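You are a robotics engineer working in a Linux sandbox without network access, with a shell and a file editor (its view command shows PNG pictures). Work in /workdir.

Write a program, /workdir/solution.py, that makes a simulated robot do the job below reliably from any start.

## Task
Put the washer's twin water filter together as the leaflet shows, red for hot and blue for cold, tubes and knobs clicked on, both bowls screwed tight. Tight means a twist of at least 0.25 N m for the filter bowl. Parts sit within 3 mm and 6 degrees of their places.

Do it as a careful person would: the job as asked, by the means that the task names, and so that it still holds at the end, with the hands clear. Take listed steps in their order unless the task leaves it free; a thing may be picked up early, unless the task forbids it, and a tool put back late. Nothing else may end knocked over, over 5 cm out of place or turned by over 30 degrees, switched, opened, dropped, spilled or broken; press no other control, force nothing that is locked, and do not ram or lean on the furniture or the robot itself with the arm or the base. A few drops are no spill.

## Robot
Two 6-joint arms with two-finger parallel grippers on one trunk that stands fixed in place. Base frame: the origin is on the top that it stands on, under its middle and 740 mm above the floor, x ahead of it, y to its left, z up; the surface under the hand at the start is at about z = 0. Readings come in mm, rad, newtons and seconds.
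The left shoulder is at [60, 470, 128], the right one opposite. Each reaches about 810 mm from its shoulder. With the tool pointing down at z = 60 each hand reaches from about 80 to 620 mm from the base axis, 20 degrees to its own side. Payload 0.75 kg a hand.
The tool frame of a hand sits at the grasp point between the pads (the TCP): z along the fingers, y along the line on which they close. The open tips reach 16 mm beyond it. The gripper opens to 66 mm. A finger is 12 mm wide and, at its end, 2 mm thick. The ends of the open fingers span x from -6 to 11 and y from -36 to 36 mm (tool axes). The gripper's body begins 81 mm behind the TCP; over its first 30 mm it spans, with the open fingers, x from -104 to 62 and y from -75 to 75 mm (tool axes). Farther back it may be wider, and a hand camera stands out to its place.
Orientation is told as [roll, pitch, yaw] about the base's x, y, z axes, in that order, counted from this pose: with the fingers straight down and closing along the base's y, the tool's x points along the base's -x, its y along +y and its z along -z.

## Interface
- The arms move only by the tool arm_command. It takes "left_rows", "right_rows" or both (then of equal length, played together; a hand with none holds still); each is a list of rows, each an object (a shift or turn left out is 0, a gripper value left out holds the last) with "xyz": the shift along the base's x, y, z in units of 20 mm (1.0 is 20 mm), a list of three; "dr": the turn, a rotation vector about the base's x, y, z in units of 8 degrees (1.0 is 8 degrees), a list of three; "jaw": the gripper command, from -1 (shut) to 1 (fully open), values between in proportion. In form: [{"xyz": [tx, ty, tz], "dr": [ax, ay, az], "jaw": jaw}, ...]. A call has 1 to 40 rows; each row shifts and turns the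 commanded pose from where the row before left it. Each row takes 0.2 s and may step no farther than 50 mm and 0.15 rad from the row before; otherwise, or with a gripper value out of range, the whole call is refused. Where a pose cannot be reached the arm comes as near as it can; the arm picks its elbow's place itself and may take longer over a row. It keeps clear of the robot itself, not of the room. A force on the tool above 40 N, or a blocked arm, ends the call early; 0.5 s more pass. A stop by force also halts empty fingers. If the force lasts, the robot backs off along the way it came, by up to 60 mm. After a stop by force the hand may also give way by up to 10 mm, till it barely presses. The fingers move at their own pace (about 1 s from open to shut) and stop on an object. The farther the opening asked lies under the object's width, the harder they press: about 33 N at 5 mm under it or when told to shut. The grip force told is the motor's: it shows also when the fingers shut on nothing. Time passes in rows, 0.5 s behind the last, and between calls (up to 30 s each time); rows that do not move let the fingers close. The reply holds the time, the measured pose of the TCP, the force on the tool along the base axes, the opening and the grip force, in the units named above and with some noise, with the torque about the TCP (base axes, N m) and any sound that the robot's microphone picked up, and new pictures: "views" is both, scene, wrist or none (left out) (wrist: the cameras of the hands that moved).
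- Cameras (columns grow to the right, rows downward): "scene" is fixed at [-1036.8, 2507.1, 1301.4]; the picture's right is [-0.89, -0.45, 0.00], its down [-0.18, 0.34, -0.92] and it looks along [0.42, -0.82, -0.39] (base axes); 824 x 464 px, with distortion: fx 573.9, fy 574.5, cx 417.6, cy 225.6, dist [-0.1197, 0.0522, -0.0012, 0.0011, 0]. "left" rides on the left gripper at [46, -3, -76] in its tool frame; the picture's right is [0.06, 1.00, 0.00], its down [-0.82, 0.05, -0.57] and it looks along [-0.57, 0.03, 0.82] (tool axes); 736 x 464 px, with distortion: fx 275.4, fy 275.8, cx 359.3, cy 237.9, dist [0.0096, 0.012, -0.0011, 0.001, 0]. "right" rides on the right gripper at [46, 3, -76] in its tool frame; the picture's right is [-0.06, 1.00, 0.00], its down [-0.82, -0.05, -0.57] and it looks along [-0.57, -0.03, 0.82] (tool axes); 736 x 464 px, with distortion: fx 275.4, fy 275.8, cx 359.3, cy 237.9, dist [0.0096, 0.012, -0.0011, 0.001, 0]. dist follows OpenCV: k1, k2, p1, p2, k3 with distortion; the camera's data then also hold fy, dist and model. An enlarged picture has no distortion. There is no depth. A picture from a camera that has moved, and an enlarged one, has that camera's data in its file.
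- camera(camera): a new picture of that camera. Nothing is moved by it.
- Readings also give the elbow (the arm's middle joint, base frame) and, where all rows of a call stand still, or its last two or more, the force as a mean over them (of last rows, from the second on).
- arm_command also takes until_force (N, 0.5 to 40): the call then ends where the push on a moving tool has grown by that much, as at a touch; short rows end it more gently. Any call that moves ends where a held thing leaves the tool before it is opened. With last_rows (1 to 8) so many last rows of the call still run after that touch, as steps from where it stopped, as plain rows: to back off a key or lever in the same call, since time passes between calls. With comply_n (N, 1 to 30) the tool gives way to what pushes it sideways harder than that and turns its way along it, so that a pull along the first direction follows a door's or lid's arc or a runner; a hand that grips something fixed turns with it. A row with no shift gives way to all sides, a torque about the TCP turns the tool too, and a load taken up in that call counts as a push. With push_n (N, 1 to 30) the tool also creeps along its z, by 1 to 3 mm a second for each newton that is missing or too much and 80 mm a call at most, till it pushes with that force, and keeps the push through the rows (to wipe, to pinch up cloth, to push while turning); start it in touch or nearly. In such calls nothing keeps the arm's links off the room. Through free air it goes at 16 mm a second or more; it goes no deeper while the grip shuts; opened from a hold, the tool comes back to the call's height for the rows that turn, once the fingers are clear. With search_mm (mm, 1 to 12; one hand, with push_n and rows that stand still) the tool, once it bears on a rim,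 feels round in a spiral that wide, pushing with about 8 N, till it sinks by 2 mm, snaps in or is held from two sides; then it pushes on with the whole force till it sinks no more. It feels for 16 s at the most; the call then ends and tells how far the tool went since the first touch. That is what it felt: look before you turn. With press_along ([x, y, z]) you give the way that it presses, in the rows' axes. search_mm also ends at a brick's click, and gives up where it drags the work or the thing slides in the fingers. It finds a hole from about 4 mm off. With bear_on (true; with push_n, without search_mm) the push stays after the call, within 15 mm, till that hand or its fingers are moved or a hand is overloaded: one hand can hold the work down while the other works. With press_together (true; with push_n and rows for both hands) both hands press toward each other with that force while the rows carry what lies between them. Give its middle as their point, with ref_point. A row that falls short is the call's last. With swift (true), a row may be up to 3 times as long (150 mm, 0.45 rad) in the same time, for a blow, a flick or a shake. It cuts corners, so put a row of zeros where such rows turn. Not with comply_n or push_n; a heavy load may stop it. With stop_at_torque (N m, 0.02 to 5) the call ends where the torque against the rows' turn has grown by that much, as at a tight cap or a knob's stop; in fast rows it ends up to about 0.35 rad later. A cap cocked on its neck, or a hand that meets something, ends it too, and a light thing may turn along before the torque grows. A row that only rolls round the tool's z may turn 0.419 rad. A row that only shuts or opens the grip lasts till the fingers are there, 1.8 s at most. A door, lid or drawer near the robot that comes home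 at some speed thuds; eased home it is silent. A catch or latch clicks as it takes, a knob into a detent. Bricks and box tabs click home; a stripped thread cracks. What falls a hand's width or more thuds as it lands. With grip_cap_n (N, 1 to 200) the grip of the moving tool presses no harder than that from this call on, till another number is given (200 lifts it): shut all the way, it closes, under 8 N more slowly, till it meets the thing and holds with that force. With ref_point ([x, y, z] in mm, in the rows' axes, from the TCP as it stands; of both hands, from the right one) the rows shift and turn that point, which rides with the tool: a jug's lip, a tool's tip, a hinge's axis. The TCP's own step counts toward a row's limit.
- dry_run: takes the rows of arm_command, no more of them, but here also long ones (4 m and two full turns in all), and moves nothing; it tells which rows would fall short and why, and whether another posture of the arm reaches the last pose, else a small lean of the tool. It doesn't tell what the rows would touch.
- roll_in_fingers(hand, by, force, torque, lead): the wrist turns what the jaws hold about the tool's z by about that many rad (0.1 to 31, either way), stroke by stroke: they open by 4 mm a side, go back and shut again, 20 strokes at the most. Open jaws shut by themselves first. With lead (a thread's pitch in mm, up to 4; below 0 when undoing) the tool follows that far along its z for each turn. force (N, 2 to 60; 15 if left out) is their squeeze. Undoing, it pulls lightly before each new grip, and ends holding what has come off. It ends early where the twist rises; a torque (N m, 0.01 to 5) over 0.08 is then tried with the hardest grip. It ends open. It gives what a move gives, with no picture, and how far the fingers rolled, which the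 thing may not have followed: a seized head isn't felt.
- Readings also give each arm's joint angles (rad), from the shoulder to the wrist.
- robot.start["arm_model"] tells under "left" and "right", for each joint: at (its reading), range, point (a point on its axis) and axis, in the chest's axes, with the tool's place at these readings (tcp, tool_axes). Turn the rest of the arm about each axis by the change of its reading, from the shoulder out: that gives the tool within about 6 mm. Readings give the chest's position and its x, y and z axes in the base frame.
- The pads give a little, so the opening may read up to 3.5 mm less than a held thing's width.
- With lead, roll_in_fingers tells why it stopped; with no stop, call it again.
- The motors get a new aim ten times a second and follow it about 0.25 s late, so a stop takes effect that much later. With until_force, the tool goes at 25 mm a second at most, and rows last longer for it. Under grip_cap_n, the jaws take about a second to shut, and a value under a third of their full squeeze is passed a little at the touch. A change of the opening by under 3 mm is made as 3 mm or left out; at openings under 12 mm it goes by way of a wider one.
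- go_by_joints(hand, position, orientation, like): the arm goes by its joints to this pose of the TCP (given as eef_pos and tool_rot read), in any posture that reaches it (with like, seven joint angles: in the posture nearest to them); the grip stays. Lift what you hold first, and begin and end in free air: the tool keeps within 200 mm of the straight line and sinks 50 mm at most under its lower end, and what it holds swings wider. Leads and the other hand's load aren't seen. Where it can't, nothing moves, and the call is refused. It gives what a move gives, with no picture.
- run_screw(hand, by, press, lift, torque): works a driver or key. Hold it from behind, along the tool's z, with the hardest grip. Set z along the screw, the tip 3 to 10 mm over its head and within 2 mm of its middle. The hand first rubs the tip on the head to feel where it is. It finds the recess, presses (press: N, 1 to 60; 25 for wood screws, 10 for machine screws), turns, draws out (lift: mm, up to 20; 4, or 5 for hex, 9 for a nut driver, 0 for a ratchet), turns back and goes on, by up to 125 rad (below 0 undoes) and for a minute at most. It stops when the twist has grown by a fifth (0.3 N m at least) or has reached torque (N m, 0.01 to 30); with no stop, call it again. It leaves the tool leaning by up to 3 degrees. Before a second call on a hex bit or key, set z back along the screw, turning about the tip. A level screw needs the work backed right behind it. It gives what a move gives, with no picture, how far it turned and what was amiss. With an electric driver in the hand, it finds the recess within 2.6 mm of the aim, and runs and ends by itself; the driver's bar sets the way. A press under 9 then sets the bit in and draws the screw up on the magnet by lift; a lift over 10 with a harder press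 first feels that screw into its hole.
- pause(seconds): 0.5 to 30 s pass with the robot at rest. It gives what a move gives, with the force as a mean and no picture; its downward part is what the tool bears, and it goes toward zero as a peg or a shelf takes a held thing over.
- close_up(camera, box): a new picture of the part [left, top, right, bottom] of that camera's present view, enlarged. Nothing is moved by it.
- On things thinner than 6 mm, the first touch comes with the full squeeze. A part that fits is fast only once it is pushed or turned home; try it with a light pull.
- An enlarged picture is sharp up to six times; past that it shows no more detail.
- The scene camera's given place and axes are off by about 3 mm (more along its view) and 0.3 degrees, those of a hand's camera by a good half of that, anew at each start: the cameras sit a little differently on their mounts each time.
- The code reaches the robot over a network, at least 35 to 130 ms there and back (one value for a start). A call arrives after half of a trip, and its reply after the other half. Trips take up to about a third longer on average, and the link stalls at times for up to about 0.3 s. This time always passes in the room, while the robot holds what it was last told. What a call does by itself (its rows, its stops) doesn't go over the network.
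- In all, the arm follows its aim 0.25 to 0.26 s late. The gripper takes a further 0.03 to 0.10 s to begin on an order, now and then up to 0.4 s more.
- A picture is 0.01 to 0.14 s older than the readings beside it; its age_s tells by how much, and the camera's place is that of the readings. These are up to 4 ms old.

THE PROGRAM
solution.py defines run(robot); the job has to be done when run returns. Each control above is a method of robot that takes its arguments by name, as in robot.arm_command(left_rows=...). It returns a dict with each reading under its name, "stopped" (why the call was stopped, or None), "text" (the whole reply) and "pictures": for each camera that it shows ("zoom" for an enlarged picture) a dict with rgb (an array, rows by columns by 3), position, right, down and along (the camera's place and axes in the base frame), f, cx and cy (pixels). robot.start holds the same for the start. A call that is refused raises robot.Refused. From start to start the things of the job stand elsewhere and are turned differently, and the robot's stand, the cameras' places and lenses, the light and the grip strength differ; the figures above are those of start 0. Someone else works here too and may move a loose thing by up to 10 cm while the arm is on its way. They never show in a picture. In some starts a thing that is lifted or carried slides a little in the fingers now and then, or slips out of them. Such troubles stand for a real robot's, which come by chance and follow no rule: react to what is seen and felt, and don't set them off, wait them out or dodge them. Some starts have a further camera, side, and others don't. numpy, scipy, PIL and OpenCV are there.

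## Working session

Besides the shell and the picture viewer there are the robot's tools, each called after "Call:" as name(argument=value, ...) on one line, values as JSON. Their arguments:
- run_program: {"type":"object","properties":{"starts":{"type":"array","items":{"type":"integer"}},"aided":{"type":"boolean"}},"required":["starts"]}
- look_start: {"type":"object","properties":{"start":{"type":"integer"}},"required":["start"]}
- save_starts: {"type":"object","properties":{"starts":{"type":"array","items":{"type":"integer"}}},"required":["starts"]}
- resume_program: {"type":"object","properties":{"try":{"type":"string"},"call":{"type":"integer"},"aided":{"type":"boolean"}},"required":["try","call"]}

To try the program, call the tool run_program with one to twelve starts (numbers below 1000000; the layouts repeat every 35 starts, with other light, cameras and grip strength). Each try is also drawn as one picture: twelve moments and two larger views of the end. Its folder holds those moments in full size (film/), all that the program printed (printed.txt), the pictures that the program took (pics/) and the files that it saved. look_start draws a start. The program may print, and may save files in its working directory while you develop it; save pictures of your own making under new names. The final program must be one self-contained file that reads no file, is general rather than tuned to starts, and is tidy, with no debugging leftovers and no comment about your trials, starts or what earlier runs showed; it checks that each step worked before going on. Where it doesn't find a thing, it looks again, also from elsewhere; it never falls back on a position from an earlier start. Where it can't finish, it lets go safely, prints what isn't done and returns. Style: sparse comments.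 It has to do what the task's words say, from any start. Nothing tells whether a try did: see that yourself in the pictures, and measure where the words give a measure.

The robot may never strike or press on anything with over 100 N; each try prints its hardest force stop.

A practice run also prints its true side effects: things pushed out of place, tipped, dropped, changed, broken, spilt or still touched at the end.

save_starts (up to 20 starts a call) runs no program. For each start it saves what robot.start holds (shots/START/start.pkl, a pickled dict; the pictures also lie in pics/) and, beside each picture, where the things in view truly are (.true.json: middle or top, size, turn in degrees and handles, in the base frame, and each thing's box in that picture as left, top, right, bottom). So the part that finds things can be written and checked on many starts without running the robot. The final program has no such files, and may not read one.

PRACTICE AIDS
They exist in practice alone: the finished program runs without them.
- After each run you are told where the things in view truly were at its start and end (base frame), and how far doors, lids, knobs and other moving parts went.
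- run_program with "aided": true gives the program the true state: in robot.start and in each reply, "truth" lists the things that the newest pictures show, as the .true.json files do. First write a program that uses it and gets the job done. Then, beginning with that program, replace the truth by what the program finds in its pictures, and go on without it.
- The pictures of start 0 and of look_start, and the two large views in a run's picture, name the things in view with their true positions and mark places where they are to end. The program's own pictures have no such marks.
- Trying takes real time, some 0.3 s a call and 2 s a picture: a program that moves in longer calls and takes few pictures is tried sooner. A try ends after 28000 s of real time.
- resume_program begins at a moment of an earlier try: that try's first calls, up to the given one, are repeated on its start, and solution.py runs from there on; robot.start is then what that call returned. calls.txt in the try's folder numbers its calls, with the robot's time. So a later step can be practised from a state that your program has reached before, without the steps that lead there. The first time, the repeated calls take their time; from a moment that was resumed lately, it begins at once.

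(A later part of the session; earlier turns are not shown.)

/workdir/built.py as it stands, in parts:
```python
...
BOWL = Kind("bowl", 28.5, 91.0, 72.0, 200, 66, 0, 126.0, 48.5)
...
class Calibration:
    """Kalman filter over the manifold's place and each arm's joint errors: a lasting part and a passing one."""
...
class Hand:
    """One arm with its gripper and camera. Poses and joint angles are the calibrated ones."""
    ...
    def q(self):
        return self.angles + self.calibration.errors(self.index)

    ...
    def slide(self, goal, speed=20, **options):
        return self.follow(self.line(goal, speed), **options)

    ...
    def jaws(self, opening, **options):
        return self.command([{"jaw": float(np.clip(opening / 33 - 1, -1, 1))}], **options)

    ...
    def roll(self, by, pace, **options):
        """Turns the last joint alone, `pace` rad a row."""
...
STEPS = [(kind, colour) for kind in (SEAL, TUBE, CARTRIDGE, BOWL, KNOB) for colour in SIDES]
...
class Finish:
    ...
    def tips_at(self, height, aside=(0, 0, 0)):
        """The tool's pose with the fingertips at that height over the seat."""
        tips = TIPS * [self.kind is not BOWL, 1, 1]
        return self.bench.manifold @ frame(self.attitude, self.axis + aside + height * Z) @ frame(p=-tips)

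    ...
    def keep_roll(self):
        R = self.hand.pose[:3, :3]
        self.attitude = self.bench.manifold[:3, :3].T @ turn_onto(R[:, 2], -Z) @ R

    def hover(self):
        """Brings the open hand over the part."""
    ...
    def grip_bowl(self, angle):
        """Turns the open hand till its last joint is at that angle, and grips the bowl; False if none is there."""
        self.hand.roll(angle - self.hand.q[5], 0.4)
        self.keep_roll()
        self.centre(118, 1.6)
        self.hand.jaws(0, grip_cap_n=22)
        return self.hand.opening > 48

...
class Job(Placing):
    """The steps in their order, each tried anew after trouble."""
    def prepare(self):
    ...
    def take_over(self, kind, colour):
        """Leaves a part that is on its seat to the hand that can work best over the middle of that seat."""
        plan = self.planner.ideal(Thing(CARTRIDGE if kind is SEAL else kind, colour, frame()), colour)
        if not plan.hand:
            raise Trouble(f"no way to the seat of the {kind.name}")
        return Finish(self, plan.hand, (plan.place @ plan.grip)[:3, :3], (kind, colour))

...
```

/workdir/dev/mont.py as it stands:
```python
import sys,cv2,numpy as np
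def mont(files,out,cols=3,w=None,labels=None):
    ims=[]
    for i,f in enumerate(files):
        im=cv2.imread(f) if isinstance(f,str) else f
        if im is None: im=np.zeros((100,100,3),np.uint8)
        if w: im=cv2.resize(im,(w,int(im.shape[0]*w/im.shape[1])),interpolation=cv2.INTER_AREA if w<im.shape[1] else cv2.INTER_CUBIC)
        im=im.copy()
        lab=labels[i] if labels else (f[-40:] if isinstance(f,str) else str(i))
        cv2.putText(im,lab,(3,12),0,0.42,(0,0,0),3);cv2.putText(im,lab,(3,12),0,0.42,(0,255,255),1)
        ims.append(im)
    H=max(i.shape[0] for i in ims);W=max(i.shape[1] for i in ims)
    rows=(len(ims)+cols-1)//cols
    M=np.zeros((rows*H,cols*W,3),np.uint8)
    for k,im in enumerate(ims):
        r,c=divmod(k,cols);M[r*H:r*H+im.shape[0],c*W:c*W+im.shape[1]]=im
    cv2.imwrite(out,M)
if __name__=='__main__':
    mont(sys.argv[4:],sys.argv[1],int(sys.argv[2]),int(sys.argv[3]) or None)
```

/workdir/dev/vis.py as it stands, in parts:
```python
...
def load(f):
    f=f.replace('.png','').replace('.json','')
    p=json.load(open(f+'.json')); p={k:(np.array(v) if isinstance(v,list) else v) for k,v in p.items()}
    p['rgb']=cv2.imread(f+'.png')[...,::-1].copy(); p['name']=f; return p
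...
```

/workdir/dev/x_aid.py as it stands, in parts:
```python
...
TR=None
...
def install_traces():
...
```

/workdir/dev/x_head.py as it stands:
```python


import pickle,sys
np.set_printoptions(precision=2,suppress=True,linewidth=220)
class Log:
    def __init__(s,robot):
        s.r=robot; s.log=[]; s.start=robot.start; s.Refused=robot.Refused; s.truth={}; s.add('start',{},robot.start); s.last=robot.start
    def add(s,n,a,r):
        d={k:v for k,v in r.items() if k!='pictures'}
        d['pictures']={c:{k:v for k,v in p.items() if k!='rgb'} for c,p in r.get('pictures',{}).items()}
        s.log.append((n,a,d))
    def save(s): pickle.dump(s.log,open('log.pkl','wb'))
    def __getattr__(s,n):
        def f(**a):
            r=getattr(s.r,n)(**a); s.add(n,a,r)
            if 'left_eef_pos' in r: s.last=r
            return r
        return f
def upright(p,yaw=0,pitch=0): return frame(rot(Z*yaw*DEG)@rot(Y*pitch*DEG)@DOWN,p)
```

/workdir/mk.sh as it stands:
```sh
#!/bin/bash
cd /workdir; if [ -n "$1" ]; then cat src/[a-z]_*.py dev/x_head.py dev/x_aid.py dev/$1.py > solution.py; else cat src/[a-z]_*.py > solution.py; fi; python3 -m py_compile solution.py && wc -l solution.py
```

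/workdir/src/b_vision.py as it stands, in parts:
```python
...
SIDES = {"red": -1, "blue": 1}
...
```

View /workdir/runs/044_start1103/film.png

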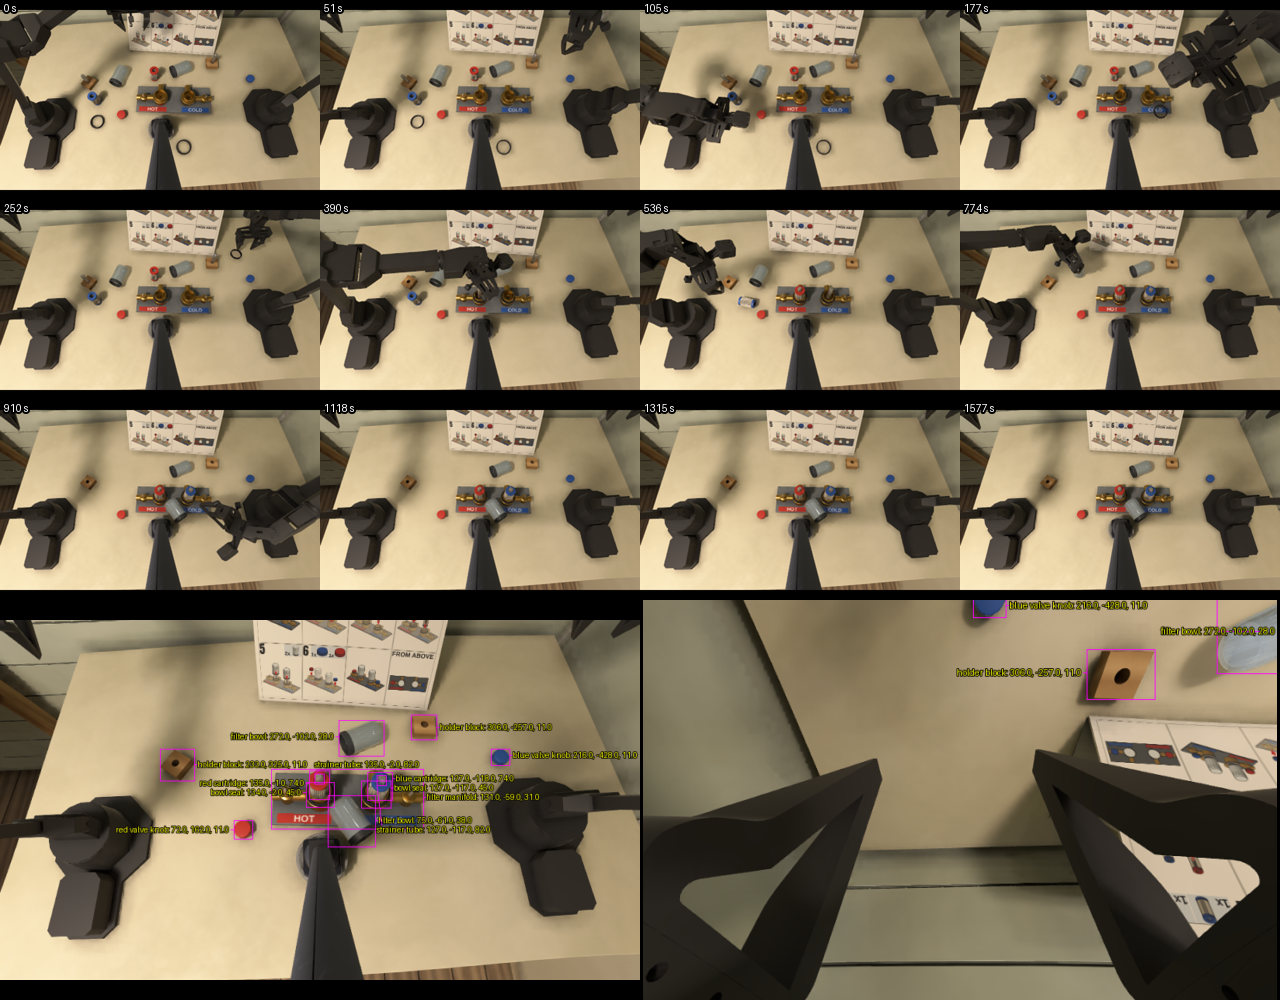

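```bash
cd /workdir; ls runs/044_start1103 runs/044_start1120; head -3 runs/044_start1103/calls.txt; ls runs/044_start1103/pics | wc -l; ls runs/044_start1103/pics | tail -4; cat runs/044_start1103/pics/$(ls runs/044_start1103/pics | tail -2 | head -1) | cut -c1-600; grep -h -c . runs/044_start1120/printed.txt; ls runs | grep -E "start(18|53|88|123|158|193|228|263|298|333)$"
```

```text
runs/044_start1103:
calls.txt
film
film.png
pics
printed.txt
solution.py

runs/044_start1120:
calls.txt
film
film.png
pics
printed.txt
solution.py
1 2.6 s arm_command
2 4.5 s arm_command
3 7.5 s arm_command
450
978_left.json
978_left.png
989_left.json
989_left.png
{"position": [124.1, -45.2, 208.9], "right": [-0.9596, 0.2779, 0.0438], "down": [0.2475, 0.7597, 0.6013], "along": [0.1338, 0.5879, -0.7977], "f": 275.4, "cx": 359.3, "cy": 237.9, "fy": 275.8, "dist": [0.0096, 0.012, -0.0011, 0.001, 0], "model": "radial", "age_s": 0.039}
0
022_start53
034_start158
```

```bash
cd /workdir/runs/044_start1103; python3 - <<'E'
import json,glob,re
calls={int(l.split()[0]):float(l.split()[1]) for l in open('calls.txt') if l[0].isdigit()}
print(len(calls),[ (k,calls[k]) for k in sorted(calls) if k>480 and k%20==0])
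fs=sorted(glob.glob('pics/*.json'))
for f in fs:
    n=int(f[5:8])
    if n>480:
        j=json.load(open(f)); print(f[5:-5],[round(x) for x in j['position']],end=' | ')
E
tail -5 calls.txt
```

```text
947 [(500, 800.7), (520, 826.9), (540, 868.1), (560, 897.4), (580, 933.0), (600, 974.0), (620, 1001.2), (640, 1042.2), (660, 1071.3), (680, 1109.5), (700, 1150.7), (720, 1179.8), (740, 1216.3), (760, 1257.3), (780, 1283.7), (800, 1326.0), (820, 1357.4), (840, 1393.3), (860, 1433.9), (880, 1463.7), (900, 1488.9), (920, 1528.9), (940, 1557.7)]
489_left [197, 150, 295] | 491_left [320, 252, 306] | 493_left [200, 284, 291] | 495_left [210, 154, 304] | 497_left [341, 261, 306] | 499_left [198, 158, 195] | 502_left [179, 160, 155] | 504_left [186, 151, 151] | 509_left [170, 159, 174] | 511_left [186, 188, 102] | 517_left [166, 189, 81] | 520_left [253, 220, 217] | 522_left [243, 228, 177] | 528_left [245, 229, 191] | 530_left [119, 38, 312] | 532_left [117, 43, 293] | 541_left [116, 47, 273] | 548_left [117, 45, 228] | 557_left [116, 42, 228] | 578_right [218, -26, 292] | 580_right [54, -4, 301] | 582_right [109, -125, 290] | 584_right [196, -37, 303] | 586_right [23, -231, 193] | 590_left [109, 35, 252] | 599_left [127, -42, 210] | 610_right [218, -26, 292] | 612_right [56, -6, 301] | 614_right [107, -124, 291] | 616_right [196, -36, 305] | 619_right [24, -230, 191] | 622_left [107, 33, 254] | 632_left [126, -42, 210] | 643_right [218, -26, 291] | 645_right [55, -6, 303] | 647_right [110, -123, 289] | 650_right [198, -38, 303] | 652_right [23, -230, 192] | 655_left [106, 36, 258] | 666_left [126, -42, 210] | 678_right [218, -27, 291] | 680_right [54, -6, 302] | 682_right [111, -122, 290] | 684_right [197, -39, 303] | 686_right [24, -230, 192] | 689_left [106, 35, 256] | 699_left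 [126, -42, 210] | 711_right [218, -28, 293] | 713_right [55, -5, 301] | 715_right [109, -123, 290] | 717_right [198, -38, 304] | 719_right [25, -230, 193] | 722_left [108, 33, 254] | 731_left [126, -43, 211] | 743_right [218, -26, 292] | 745_right [56, -6, 302] | 747_right [108, -124, 290] | 749_right [198, -38, 304] | 751_right [24, -231, 191] | 754_left [108, 35, 252] | 765_left [126, -41, 210] | 777_right [218, -28, 292] | 779_right [55, -5, 302] | 781_right [110, -123, 289] | 783_right [197, -38, 303] | 785_right [25, -230, 192] | 788_left [109, 35, 253] | 797_left [126, -43, 209] | 808_right [218, -26, 293] | 810_right [55, -6, 301] | 812_right [110, -124, 290] | 815_right [198, -38, 304] | 817_right [25, -230, 191] | 820_left [106, 38, 256] | 831_left [124, -46, 207] | 842_right [219, -27, 293] | 844_right [54, -5, 301] | 846_right [111, -124, 290] | 848_right [198, -38, 303] | 850_right [24, -232, 192] | 854_left [106, 36, 252] | 863_left [126, -42, 212] | 874_right [220, -27, 292] | 876_right [55, -6, 302] | 878_right [110, -124, 290] | 880_right [198, -38, 303] | 882_right [24, -231, 193] | 885_left [107, 36, 256] | 897_left [124, -46, 208] | 908_right [218, -27, 292] | 910_right [58, -6, 302] | 912_right [108, -125, 290] | 914_right [198, -38, 304] | 916_right [25, -232, 191] | 919_left [108, 36, 254] | 928_left [124, -46, 210] | 934_left [111, -89, 260] | 940_left [166, -33, 207] | 952_left [168, 37, 215] | 967_right [220, -27, 293] | 969_right [55, -6, 302] | 971_right [110, -124, 289] | 973_right [197, -38, 303] | 975_right [25, -231, 191] | 978_left [106, 33, 255] | 989_left [124, -45, 209] | 943 1564.1 s arm_command
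944 1564.9 s arm_command
945 1569.5 s arm_command
946 1570.2 s arm_command
947 1577.2 s arm_command
```

```bash
cd /workdir/runs/044_start1103; python3 - <<'E'
from PIL import Image,ImageDraw
n=['532_left','541_left','548_left','557_left','578_right','582_right','590_left','599_left','622_left','632_left','940_left','952_left']
W=Image.new('RGB',(3*552,4*348))
for k,f in enumerate(n):
    im=Image.open(f'pics/{f}.png').convert('RGB').resize((552,348)); ImageDraw.Draw(im).text((4,4),f,fill=(255,0,0)); W.paste(im,(k%3*552,k//3*348))
W.save('/tmp/m.png')
E
sed -n 505,580p calls.txt | awk '{printf "%s:%s ",$1,$2}'
```

```text
505:804.6 506:805.5 507:806.2 508:807.0 509:809.8 510:813.0 511:814.0 512:817.5 513:818.7 514:819.8 515:821.0 516:822.2 517:823.3 518:824.8 519:826.1 520:826.9 521:828.5 522:829.3 523:830.6 524:831.4 525:832.2 526:835.7 527:839.1 528:839.9 529:841.4 530:842.2 531:845.1 532:845.8 533:848.6 534:849.4 535:854.1 536:854.9 537:862.0 538:866.2 539:867.0 540:868.1 541:868.9 542:869.6 543:871.6 544:873.5 545:874.5 546:875.3 547:876.0 548:876.8 549:879.7 550:881.2 551:882.6 552:884.0 553:885.5 554:886.9 555:887.7 556:888.5 557:891.8 558:894.9 559:895.8 560:897.4 561:898.2 562:900.8 563:901.6 564:904.4 565:905.1 566:909.8 567:910.5 568:917.6 569:921.8 570:922.6 571:923.5 572:924.2 573:925.0 574:927.0 575:928.9 576:929.9 577:930.7 578:931.5 579:932.2 580:933.0 
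```

View /tmp/m.png

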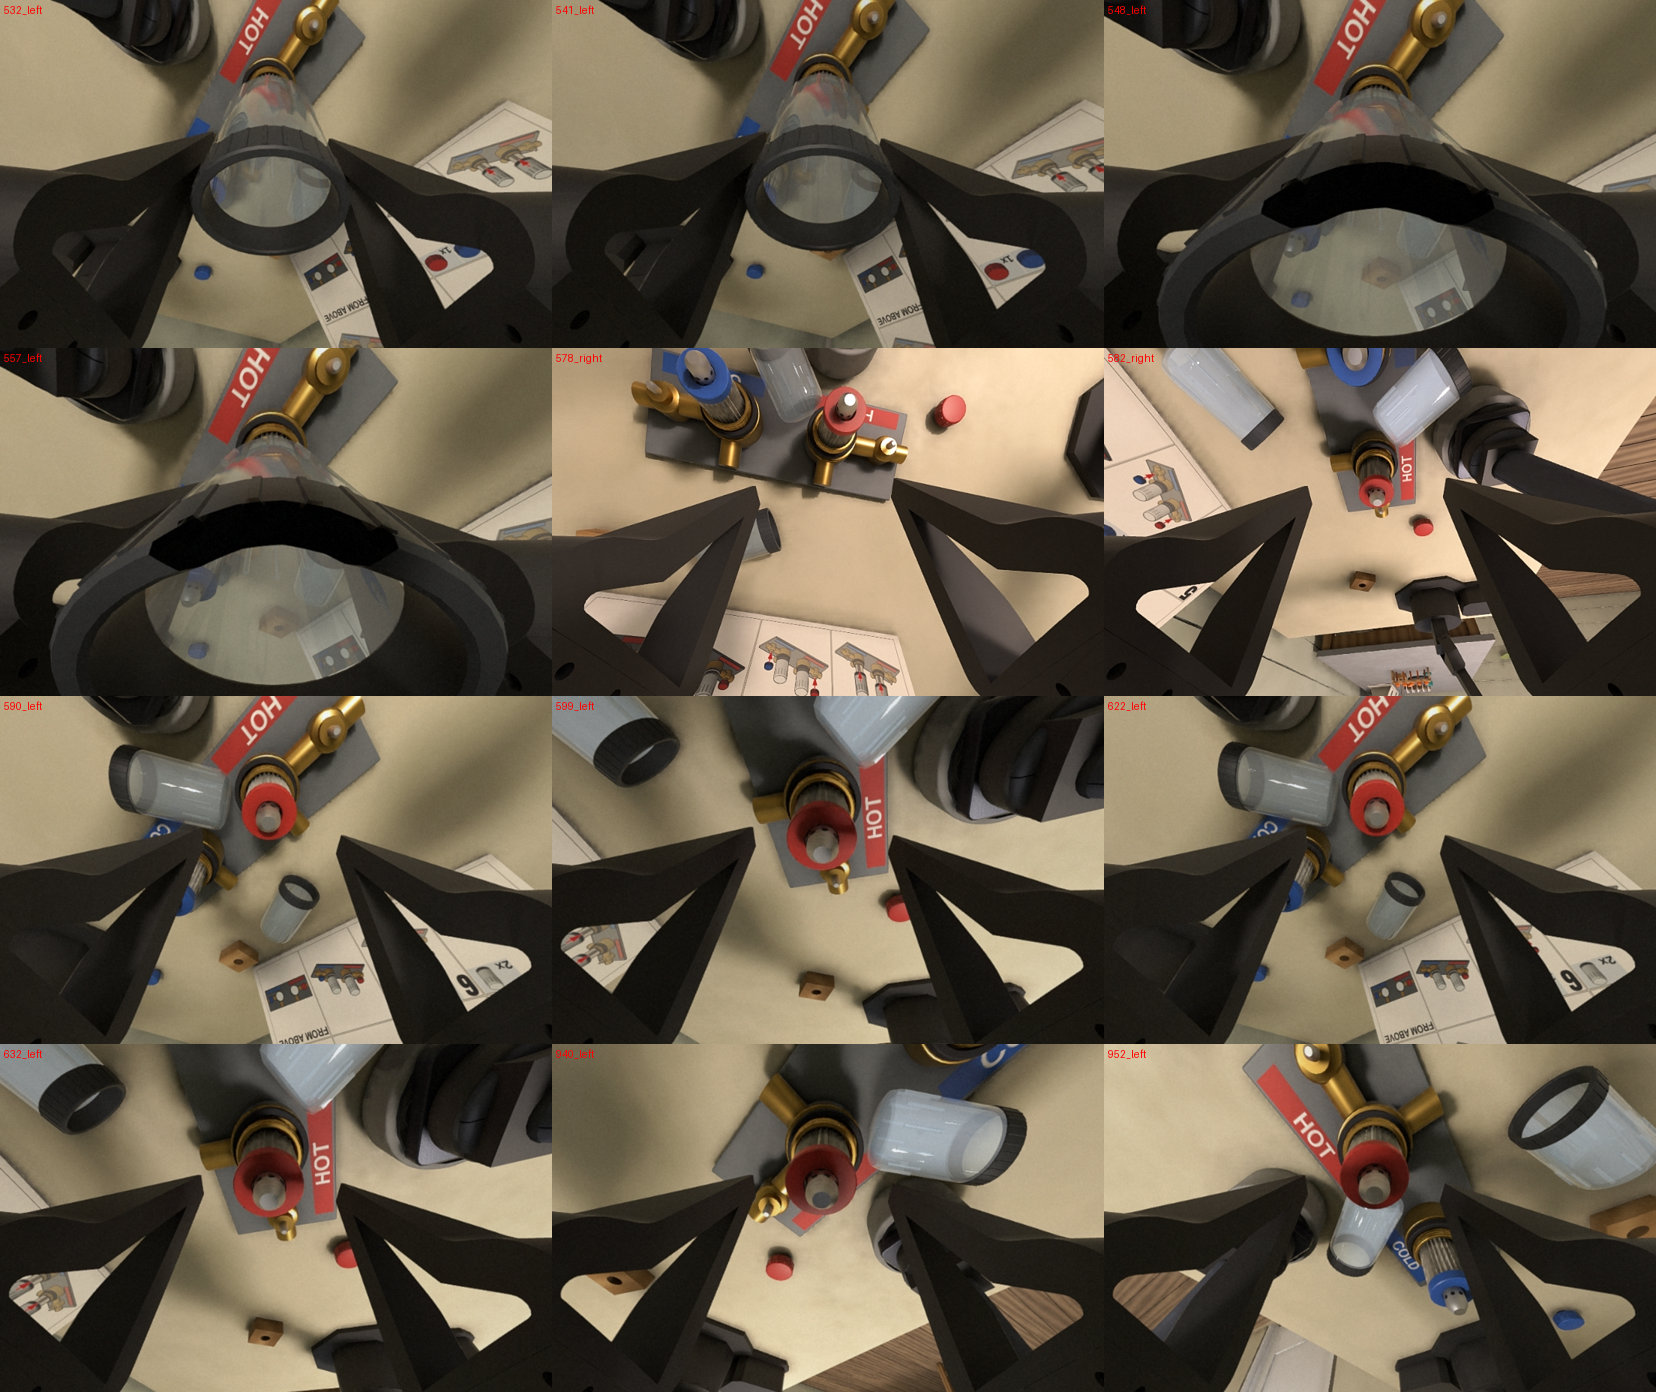

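```bash
cd /workdir/runs/044_start1103; ls pics | grep png | tr '\n' ' ' | cut -c1-2500; python3 - <<'E'
from PIL import Image,ImageDraw
import glob
n=[f[5:-4] for f in sorted(glob.glob('pics/*.png')) if 462<int(f[5:8])<531][-20:]
W=Image.new('RGB',(4*442,5*278))
for k,f in enumerate(n):
    im=Image.open(f'pics/{f}.png').convert('RGB').resize((442,278)); ImageDraw.Draw(im).text((4,4),f,fill=(255,0,0)); W.paste(im,(k%4*442,k//4*278))
W.save('/tmp/m.png')
E
```

```text
000_left.png 000_right.png 000_scene.png 005_left.png 009_right.png 013_left.png 015_left.png 018_left.png 020_left.png 023_left.png 025_left.png 028_left.png 032_right.png 035_right.png 037_right.png 040_right.png 042_right.png 045_right.png 047_right.png 051_left.png 054_left.png 056_left.png 063_left.png 066_left.png 069_left.png 073_left.png 077_left.png 088_left.png 095_left.png 1000_right.png 1002_right.png 1004_right.png 1006_right.png 1008_right.png 102_right.png 104_right.png 106_right.png 116_right.png 125_right.png 128_right.png 130_right.png 132_right.png 135_right.png 138_right.png 140_right.png 148_right.png 150_right.png 157_right.png 160_right.png 163_right.png 171_right.png 174_right.png 176_right.png 179_right.png 183_right.png 187_right.png 194_right.png 201_right.png 211_right.png 213_right.png 227_right.png 233_right.png 237_right.png 249_right.png 255_left.png 257_left.png 262_left.png 264_left.png 266_left.png 269_left.png 273_left.png 282_left.png 288_right.png 290_right.png 295_right.png 298_right.png 300_right.png 302_right.png 305_right.png 314_right.png 320_right.png 322_right.png 328_right.png 335_left.png 337_left.png 343_left.png 345_left.png 348_left.png 355_left.png 358_left.png 370_left.png 374_left.png 376_left.png 389_left.png 391_left.png 393_left.png 395_left.png 397_left.png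 401_right.png 403_right.png 408_right.png 410_right.png 417_right.png 420_right.png 422_right.png 427_right.png 429_right.png 431_right.png 433_right.png 437_right.png 448_right.png 453_left.png 456_left.png 458_left.png 463_left.png 465_left.png 471_left.png 474_left.png 476_left.png 489_left.png 491_left.png 493_left.png 495_left.png 497_left.png 499_left.png 502_left.png 504_left.png 509_left.png 511_left.png 517_left.png 520_left.png 522_left.png 528_left.png 530_left.png 532_left.png 541_left.png 548_left.png 557_left.png 578_right.png 580_right.png 582_right.png 584_right.png 586_right.png 590_left.png 599_left.png 610_right.png 612_right.png 614_right.png 616_right.png 619_right.png 622_left.png 632_left.png 643_right.png 645_right.png 647_right.png 650_right.png 652_right.png 655_left.png 666_left.png 678_right.png 680_right.png 682_right.png 684_right.png 686_right.png 689_left.png 699_left.png 711_right.png 713_right.png 715_right.png 717_right.png 719_right.png 722_left.png 731_left.png 743_right.png 745_right.png 747_right.png 749_right.png 751_right.png 754_left.png 765_left.png 777_right.png 779_right.png 781_right.png 783_right.png 
```

View /tmp/m.png

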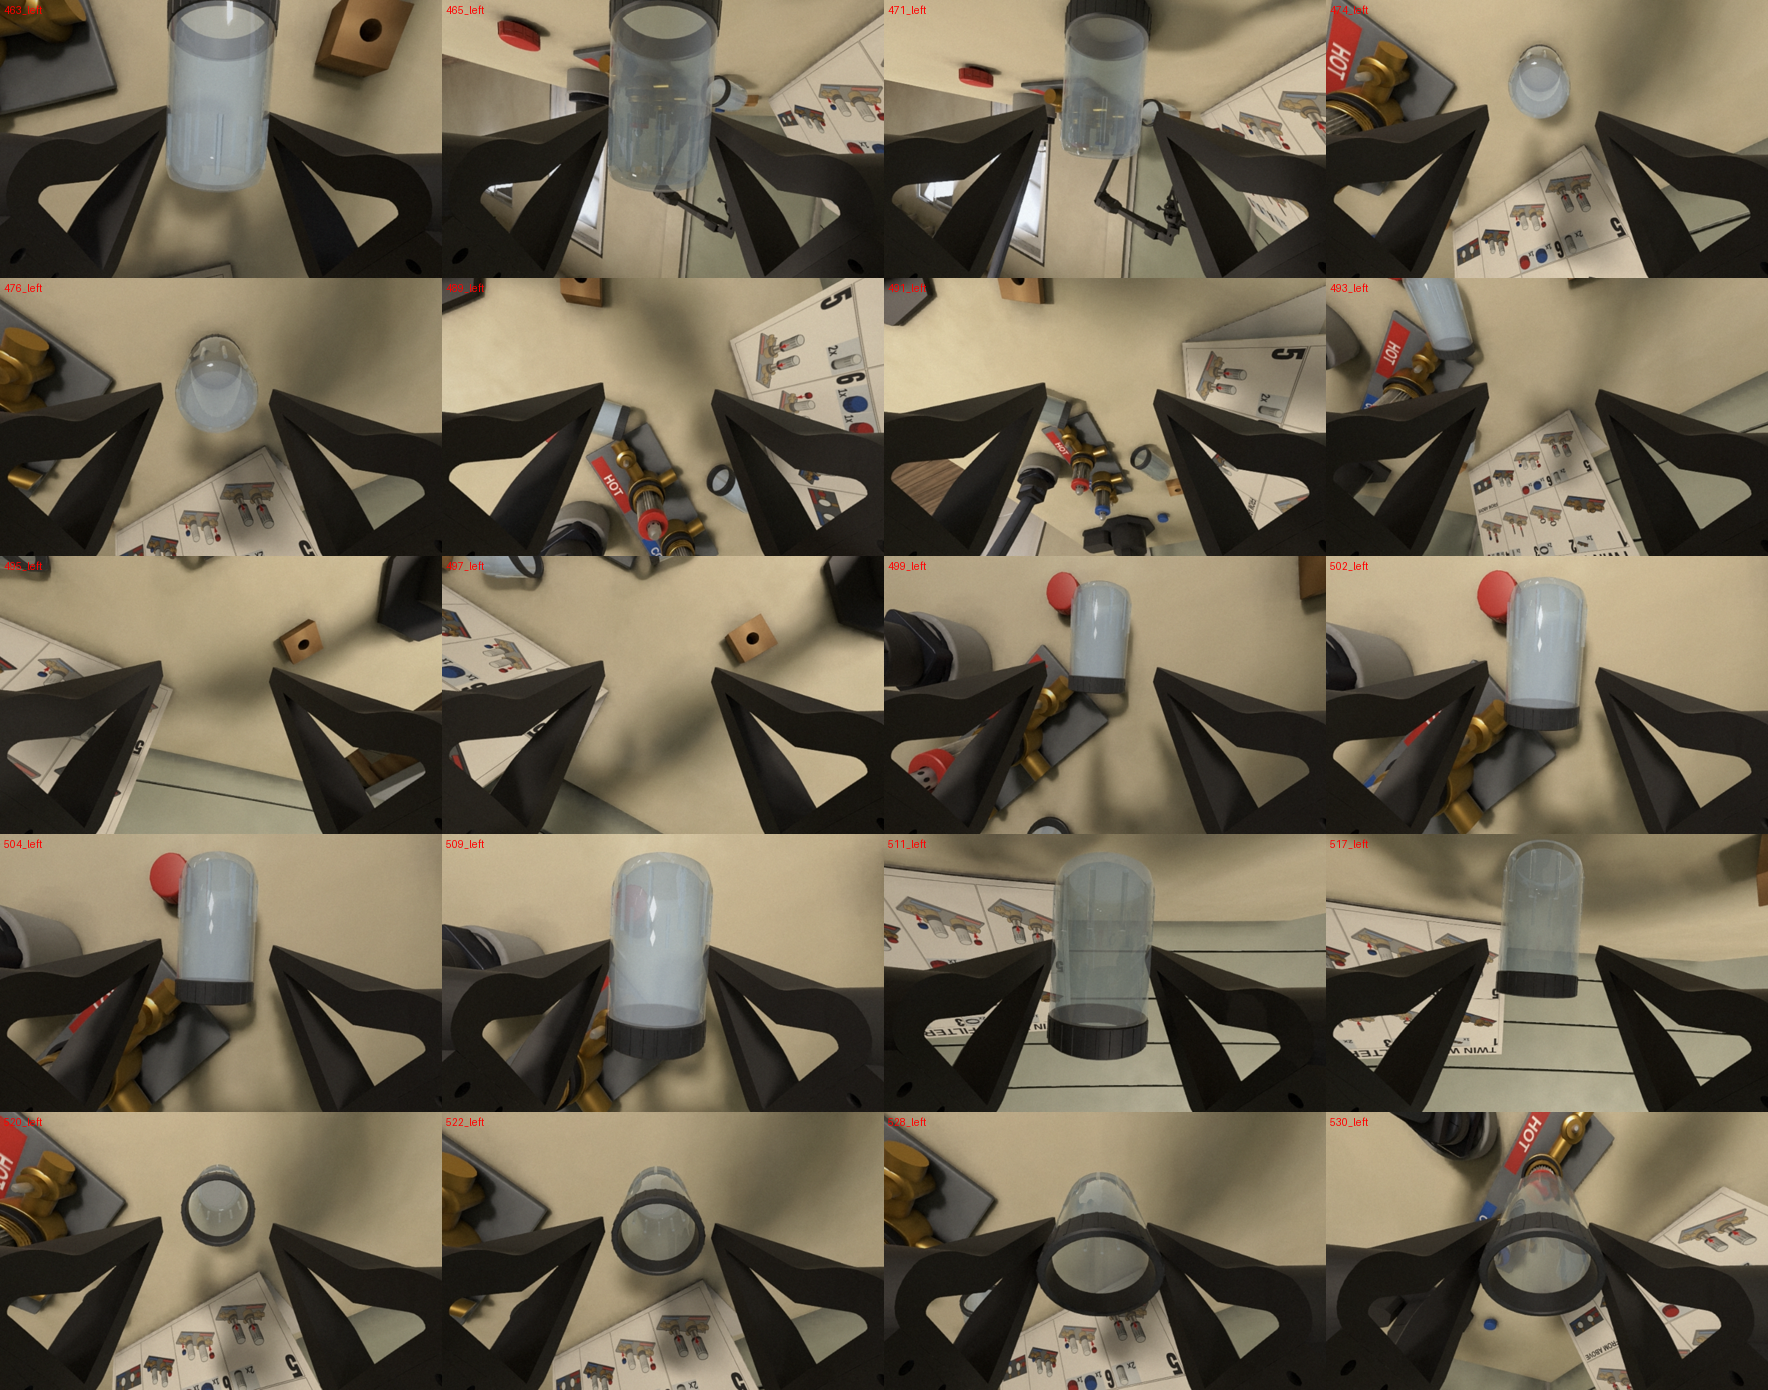

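View /workdir/runs/044_start1120/film.png

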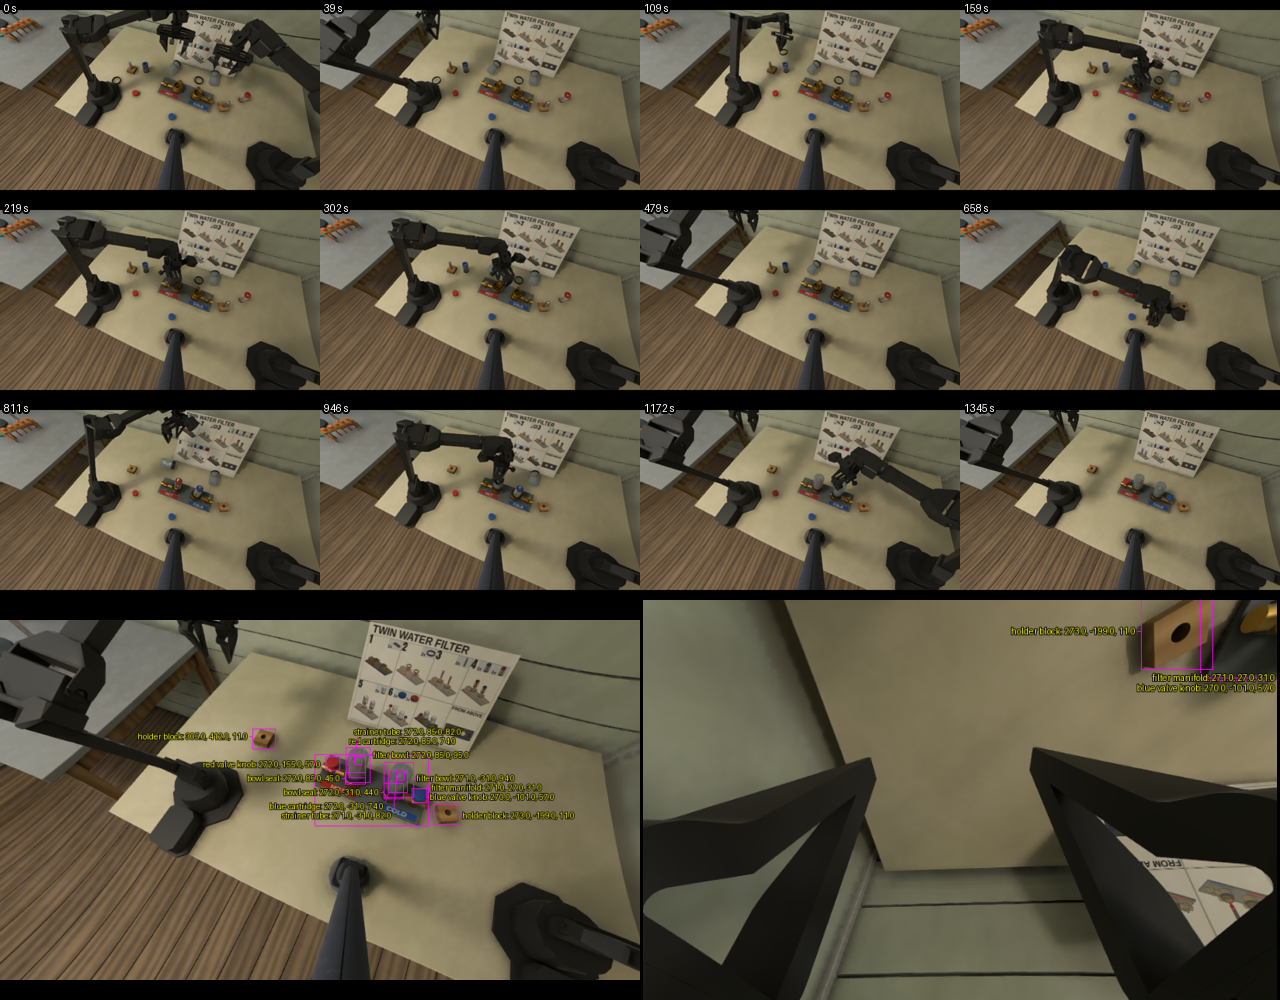

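```bash
cd /workdir/runs/044_start1120; python3 - <<'E'
import json,glob,re
fs=sorted(glob.glob('pics/*.json'),key=lambda f:int(f[5:].split('_')[0]))
for f in fs:
    n=int(f[5:].split('_')[0])
    if n>330:
        j=json.load(open(f)); print(f[5:-5].replace('left','l').replace('right','r'),'%d,%d,%d'%tuple(j['position']),end=' | ')
E
```

```text
331_r 111,-207,177 | 333_r 111,-210,129 | 339_r 110,-210,148 | 342_r 262,-68,242 | 344_r 259,-72,177 | 347_r 256,-70,169 | 350_r 256,-70,163 | 355_r 259,-73,152 | 361_r 233,-111,198 | 367_l 264,420,206 | 369_l 258,418,165 | 374_l 263,419,182 | 376_l 254,121,275 | 378_l 251,127,198 | 382_l 251,124,190 | 386_l 252,125,171 | 394_l 256,119,185 | 401_r 250,-236,204 | 403_r 247,-237,168 | 408_r 249,-237,182 | 410_r 252,-68,278 | 412_r 249,-71,201 | 421_r 251,-69,193 | 430_r 250,-69,194 | 433_r 250,-69,174 | 441_r 252,-66,184 | 448_r 251,-66,231 | 453_r 250,-67,223 | 459_r 251,-67,182 | 464_r 330,-317,225 | 466_r 330,-319,169 | 472_r 333,-318,187 | 474_r 128,-85,183 | 480_r 126,-87,162 | 484_l 129,5,203 | 486_l 134,7,168 | 492_l 131,5,179 | 494_l 247,117,297 | 496_l 245,122,273 | 505_l 247,122,263 | 509_l 247,121,265 | 512_l 245,123,245 | 525_l 217,160,230 | 529_l 339,325,226 | 531_l 327,329,179 | 536_l 325,330,196 | 538_l 269,-51,293 | 540_l 269,-45,279 | 543_l 266,-45,271 | 546_l 265,-44,240 | 559_l 225,-59,250 | 565_l 267,-35,223 | 574_l 266,-34,212 | 580_l 226,-61,248 | 584_l 284,200,147 | 593_l 337,101,297 | 596_l 447,230,303 | 598_l 262,288,250 | 600_l 349,113,294 | 602_l 460,242,297 | 604_l 426,348,105 | 606_l 425,321,78 | 608_l 427,319,79 | 613_l 427,300,100 | 615_l 446,288,182 | 622_l 465,298,176 | 632_l 357,206,305 | 634_l 427,356,304 | 636_l 242,372,249 | 638_l 363,221,296 | 640_l 440,371,296 | 642_l 379,300,233 | 645_l 378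,304,187 | 650_l 378,304,201 | 652_l 244,114,313 | 654_l 244,120,293 | 660_l 244,119,270 | 669_l 243,121,222 | 675_l 243,120,223 | 683_l 281,38,205 | 690_l 277,41,206 | 695_l 278,40,206 | 706_l 354,31,256 | 712_r 309,-145,129 | 714_r 329,-128,104 | 719_r 345,-120,124 | 721_r 373,-320,193 | 727_r 358,-342,157 | 730_r 362,-310,228 | 732_r 355,-309,189 | 745_r 425,-368,299 | 747_r 342,-228,306 | 749_r 287,-342,290 | 751_r 412,-356,301 | 753_r 331,-212,302 | 755_r 246,-415,104 | 757_r 271,-385,79 | 762_r 284,-369,104 | 764_r 375,-292,183 | 771_r 379,-276,155 | 774_r 317,-340,237 | 776_r 314,-343,186 | 781_r 315,-345,202 | 783_r 253,-64,310 | 785_r 249,-68,292 | 791_r 249,-71,270 | 800_r 250,-68,223 | 806_r 250,-68,225 | 815_r 251,-68,225 | 824_r 250,-69,225 | 832_r 317,-8,209 | 836_r 317,-8,210 | 847_r 319,-7,207 | 853_r 320,-3,204 | 859_r 322,-2,204 | 872_r 370,-53,259 | 877_l 136,341,175 | 879_l 129,339,129 | 884_l 130,339,147 | 886_l 270,196,242 | 888_l 269,199,169 | 891_l 270,198,161 | 894_l 270,198,147 | 901_l 264,242,198 | 907_r 85,15,165 | 909_r 86,12,131 | 914_r 85,13,143 | 916_r 270,-147,256 | 918_r 264,-147,170 | 921_r 266,-144,163 | 924_r 266,-145,150 | 931_r 258,-191,201 | 
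```

```bash
cd /workdir; cat > dev/e19.py <<'E'
def run(robot):
    global RB,TR
    rb=RB=Log(robot); TR=open('trace.txt','w'); install_traces()
    s0=pickle.load(open('/workdir/shots/0/start.pkl','rb')); rb.start=dict(robot.start); rb.start['pictures']=s0['pictures']
    rb.start.setdefault('arm_model',s0['arm_model']); rb.start['chest position']=s0['chest position']
    job=Job(rb); b=job.bench
    for h in b.hands: h.mount=Hand(type('R',(),dict(start=s0)),h.name,h.index,Calibration()).mount
    b.fitted=list(STEPS); job.prepare()
    for c in SIDES:
        f=job.take_over(BOWL,c); f.hover(); h=f.hand; h.slide(f.tips_at(118),8); print(c,h.name,f.grip_bowl(h.q[5])); h.jaws(0,grip_cap_n=200); q0=h.q[5]; o=[]
        for k in range(14):
            h.roll(0.04,0.06); o.append('%.2f:%.2f'%(h.q[5]-q0,h.torque[2]))
            if h.torque[2]>0.6: break
        print(*o); h.jaws(66); f.keep_roll(); f.hover()
E
./mk.sh e19; tail -1 runs/044_start1120/calls.txt
```

```text
2319 solution.py
875 1345.1 s arm_command
```

Call:
resume_program(try="044_start1120", call=875, aided=true)

```text
start 1120: the program ran to its end; ended at 1464 s after 75 calls; force stops 0; side effects: none; picture: runs/045_start1120/film.png
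truly, at the start (base frame, mm): filter manifold middle [274.0, 28.0, 31.0], turned -91.0 degrees; bowl seal middle [191.0, 464.0, 5.0], turned 85.0 degrees; red cartridge middle [371.0, -301.0, 34.0], turned -92.0 degrees; bowl seal middle [401.0, -18.0, 5.0], turned 168.0 degrees; blue cartridge middle [337.0, 324.0, 34.0], turned -54.0 degrees; strainer tube middle [302.0, 412.0, 42.0], turned -87.0 degrees; filter bowl middle [412.0, 160.0, 28.0], turned -103.0 degrees; red valve knob middle [154.0, 302.0, 11.0], turned 74.0 degrees; strainer tube middle [273.0, -198.0, 42.0], turned -65.0 degrees; filter bowl middle [435.0, -103.0, 28.0], turned -87.0 degrees; blue valve knob middle [104.0, 53.0, 11.0], turned 6.0 degrees; holder block middle [273.0, -198.0, 11.0], turned -65.0 degrees; leaflet middle [604.0, -14.0, 133.0], turned -88.0 degrees; holder block middle [302.0, 412.0, 11.0], turned -87.0 degrees
truly, at the end (base frame, mm): filter manifold middle [271.0, 27.0, 31.0], turned -90.0 degrees; bowl seal middle [272.0, 85.0, 45.0], turned 58.0 degrees; red cartridge middle [272.0, 85.0, 74.0], turned 3.0 degrees; bowl seal middle [272.0, -31.0, 44.0], turned 103.0 degrees; blue cartridge middle [272.0, -31.0, 74.0], turned 43.0 degrees; strainer tube middle [272.0, 85.0, 82.0], turned -134.0 degrees; filter bowl middle [272.0, 85.0, 95.0], turned 150.0 degrees; red valve knob middle [272.0, 155.0, 57.0], turned 44.0 degrees; strainer tube middle [271.0, -31.0, 82.0], turned -46.0 degrees; filter bowl middle [271.0, -31.0, 94.0], turned -135.0 degrees; blue valve knob middle [270.0, -101.0, 57.0], turned 35.0 degrees; holder block middle [273.0, -199.0, 11.0], turned -65.0 degrees; holder block middle [305.0, 412.0, 11.0], turned -87.0 degrees; leaflet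 middle [604.0, -14.0, 133.0], turned -88.0 degrees
red left True
0.00:0.28 0.01:0.61
blue right True
0.00:0.32 0.00:0.70
```

```bash
cd /workdir; cp backup/solution_044.py solution.py; cat dev/vis.py; cat dev/r; ls -d runs/*/rec.pkl | wc -l
```

```text
import sys,glob,json,pickle,os
sys.path.insert(0,'/workdir/dev')
from mont import mont
_src=''.join(open(f).read() for f in sorted(glob.glob('/workdir/src/[a-z]_*.py')))
exec(compile(_src,'/workdir/built.py','exec'),globals()); open('/workdir/built.py','w').write(_src)
np.set_printoptions(precision=2,suppress=True,linewidth=220)
def load(f):
    f=f.replace('.png','').replace('.json','')
    p=json.load(open(f+'.json')); p={k:(np.array(v) if isinstance(v,list) else v) for k,v in p.items()}
    p['rgb']=cv2.imread(f+'.png')[...,::-1].copy(); p['name']=f; return p
def campose(p): return frame(squared(np.c_[p['right'],p['down'],p['along']]),p['position'])
def toolpose(r,h):
    a=r[h+'_tool_rot']; return frame(rot(Z*a[2])@rot(Y*a[1])@rot(X*a[0])@DOWN,r[h+'_eef_pos'])
def overlay(shot,items,sc=1,mask=True,tone=140):
    im=np.clip(shot.image*np.array([1,.92,.72])*tone,0,255).astype(np.uint8)[...,::-1]
    im=cv2.resize(im,None,fx=sc,fy=sc,interpolation=cv2.INTER_CUBIC)
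    if mask:
        cs,_=cv2.findContours(cv2.resize(shot.free,None,fx=sc,fy=sc,interpolation=cv2.INTER_NEAREST),cv2.RETR_LIST,cv2.CHAIN_APPROX_SIMPLE); cv2.drawContours(im,cs,-1,(255,0,255),1)
    for it in items:
        f,pose=it[:2]; e=shot.edges(f,pose,2,it[2] if len(it)>2 else (),it[3] if len(it)>3 else .02)
        if e is None: continue
        u=shot.project(apply(pose,e[0])); miss=np.abs(((u-e[2])*e[1]).sum(1))
        for p,s,m in zip(u,e[3],miss): cv2.circle(im,tuple(np.round(((p+.5)*sc-.5)*16).astype(int).tolist()),14,(0,255,0) if s>.5 and m<1.2 else (0,0,255),-1,cv2.LINE_AA,4)
    return im
def runshots(d):
    """(hand, reply, picture) for every hand picture of a logged run"""
    L=pickle.load(open(d+'/log.pkl','rb')); files={h:sorted(glob.glob(f'{d}/pics/*_{h}.png'),key=lambda f:int(os.path.basename(f).split('_')[0])) for h in('left','right')}; k={'left':0,'right':0}; last=None
    for n,a,r in L:
        if 'left_eef_pos' in r: last=r
        for h in r['pictures']:
            if h in k: yield h,last,files[h][k[h]]; k[h]+=1
KINDS={k.name:k for k in(SEAL,TUBE,CARTRIDGE,BOWL,KNOB,BLOCK)}
def recs(d):
    d=d if d.startswith('/') else glob.glob('/workdir/runs/'+d)[0]; R=pickle.load(open(d+'/rec.pkl','rb')); files={h:sorted(glob.glob(f'{d}/pics/*_{h}.png'),key=lambda f:int(os.path.basename(f).split('_')[0])) for h in('left','right')}
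    for r in R: r['file']=files[r['hand']][r['k']]; r['run']=os.path.basename(d)
    return R
def reshot(r):
    s=Shot(load(r['file']),*r['args'][1:]); s.image/=np.float32(r['args'][0]); return s
def outl(f): return Thing(KINDS[f['what'][0]],f['what'][1],frame()).outline if isinstance(f['what'],tuple) else globals().get(f['what'])
def drawrec(r,sc=1,box=None):
    im=overlay(reshot(r),[(outl(f),f['pose'],[Solid(*x) for x in f['solids']]) for f in r['fits'] if outl(f)],sc,False)
    return im if box is None else im[int(box[1]*sc):int(box[3]*sc),int(box[0]*sc):int(box[2]*sc)]
_a=open('/workdir/dev/x_aid.py').read() if 'def true_thing' in open('/workdir/dev/x_aid.py').read() else ''
exec(_a[_a.index('def true_thing'):_a.index('def aided_setup')])
def truths(R,s=None):
    T={}
    for r in R:
        for t in r['truth'] or []: T[t['name'],tuple(t['centre'])]=t
    if s is not None:
        for t in all_truth(s): T[t['name'],tuple(t['centre'])]=t
    U=[]
    for t in T.values():
        if not any(u['name']==t['name'] and norm(np.subtract(u['centre'],t['centre']))<3 for u in U): U.append(t)
    return U
SURVEYS=(38,45,48,53,55,57,59,62,64,68)
#!/bin/bash
cd /workdir/dev; export OMP_NUM_THREADS=1 PYTHONPATH=/workdir/dev:$PYTHONPATH; cat > /tmp/_r$$.py; python3 /tmp/_r$$.py "$@"
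121
```

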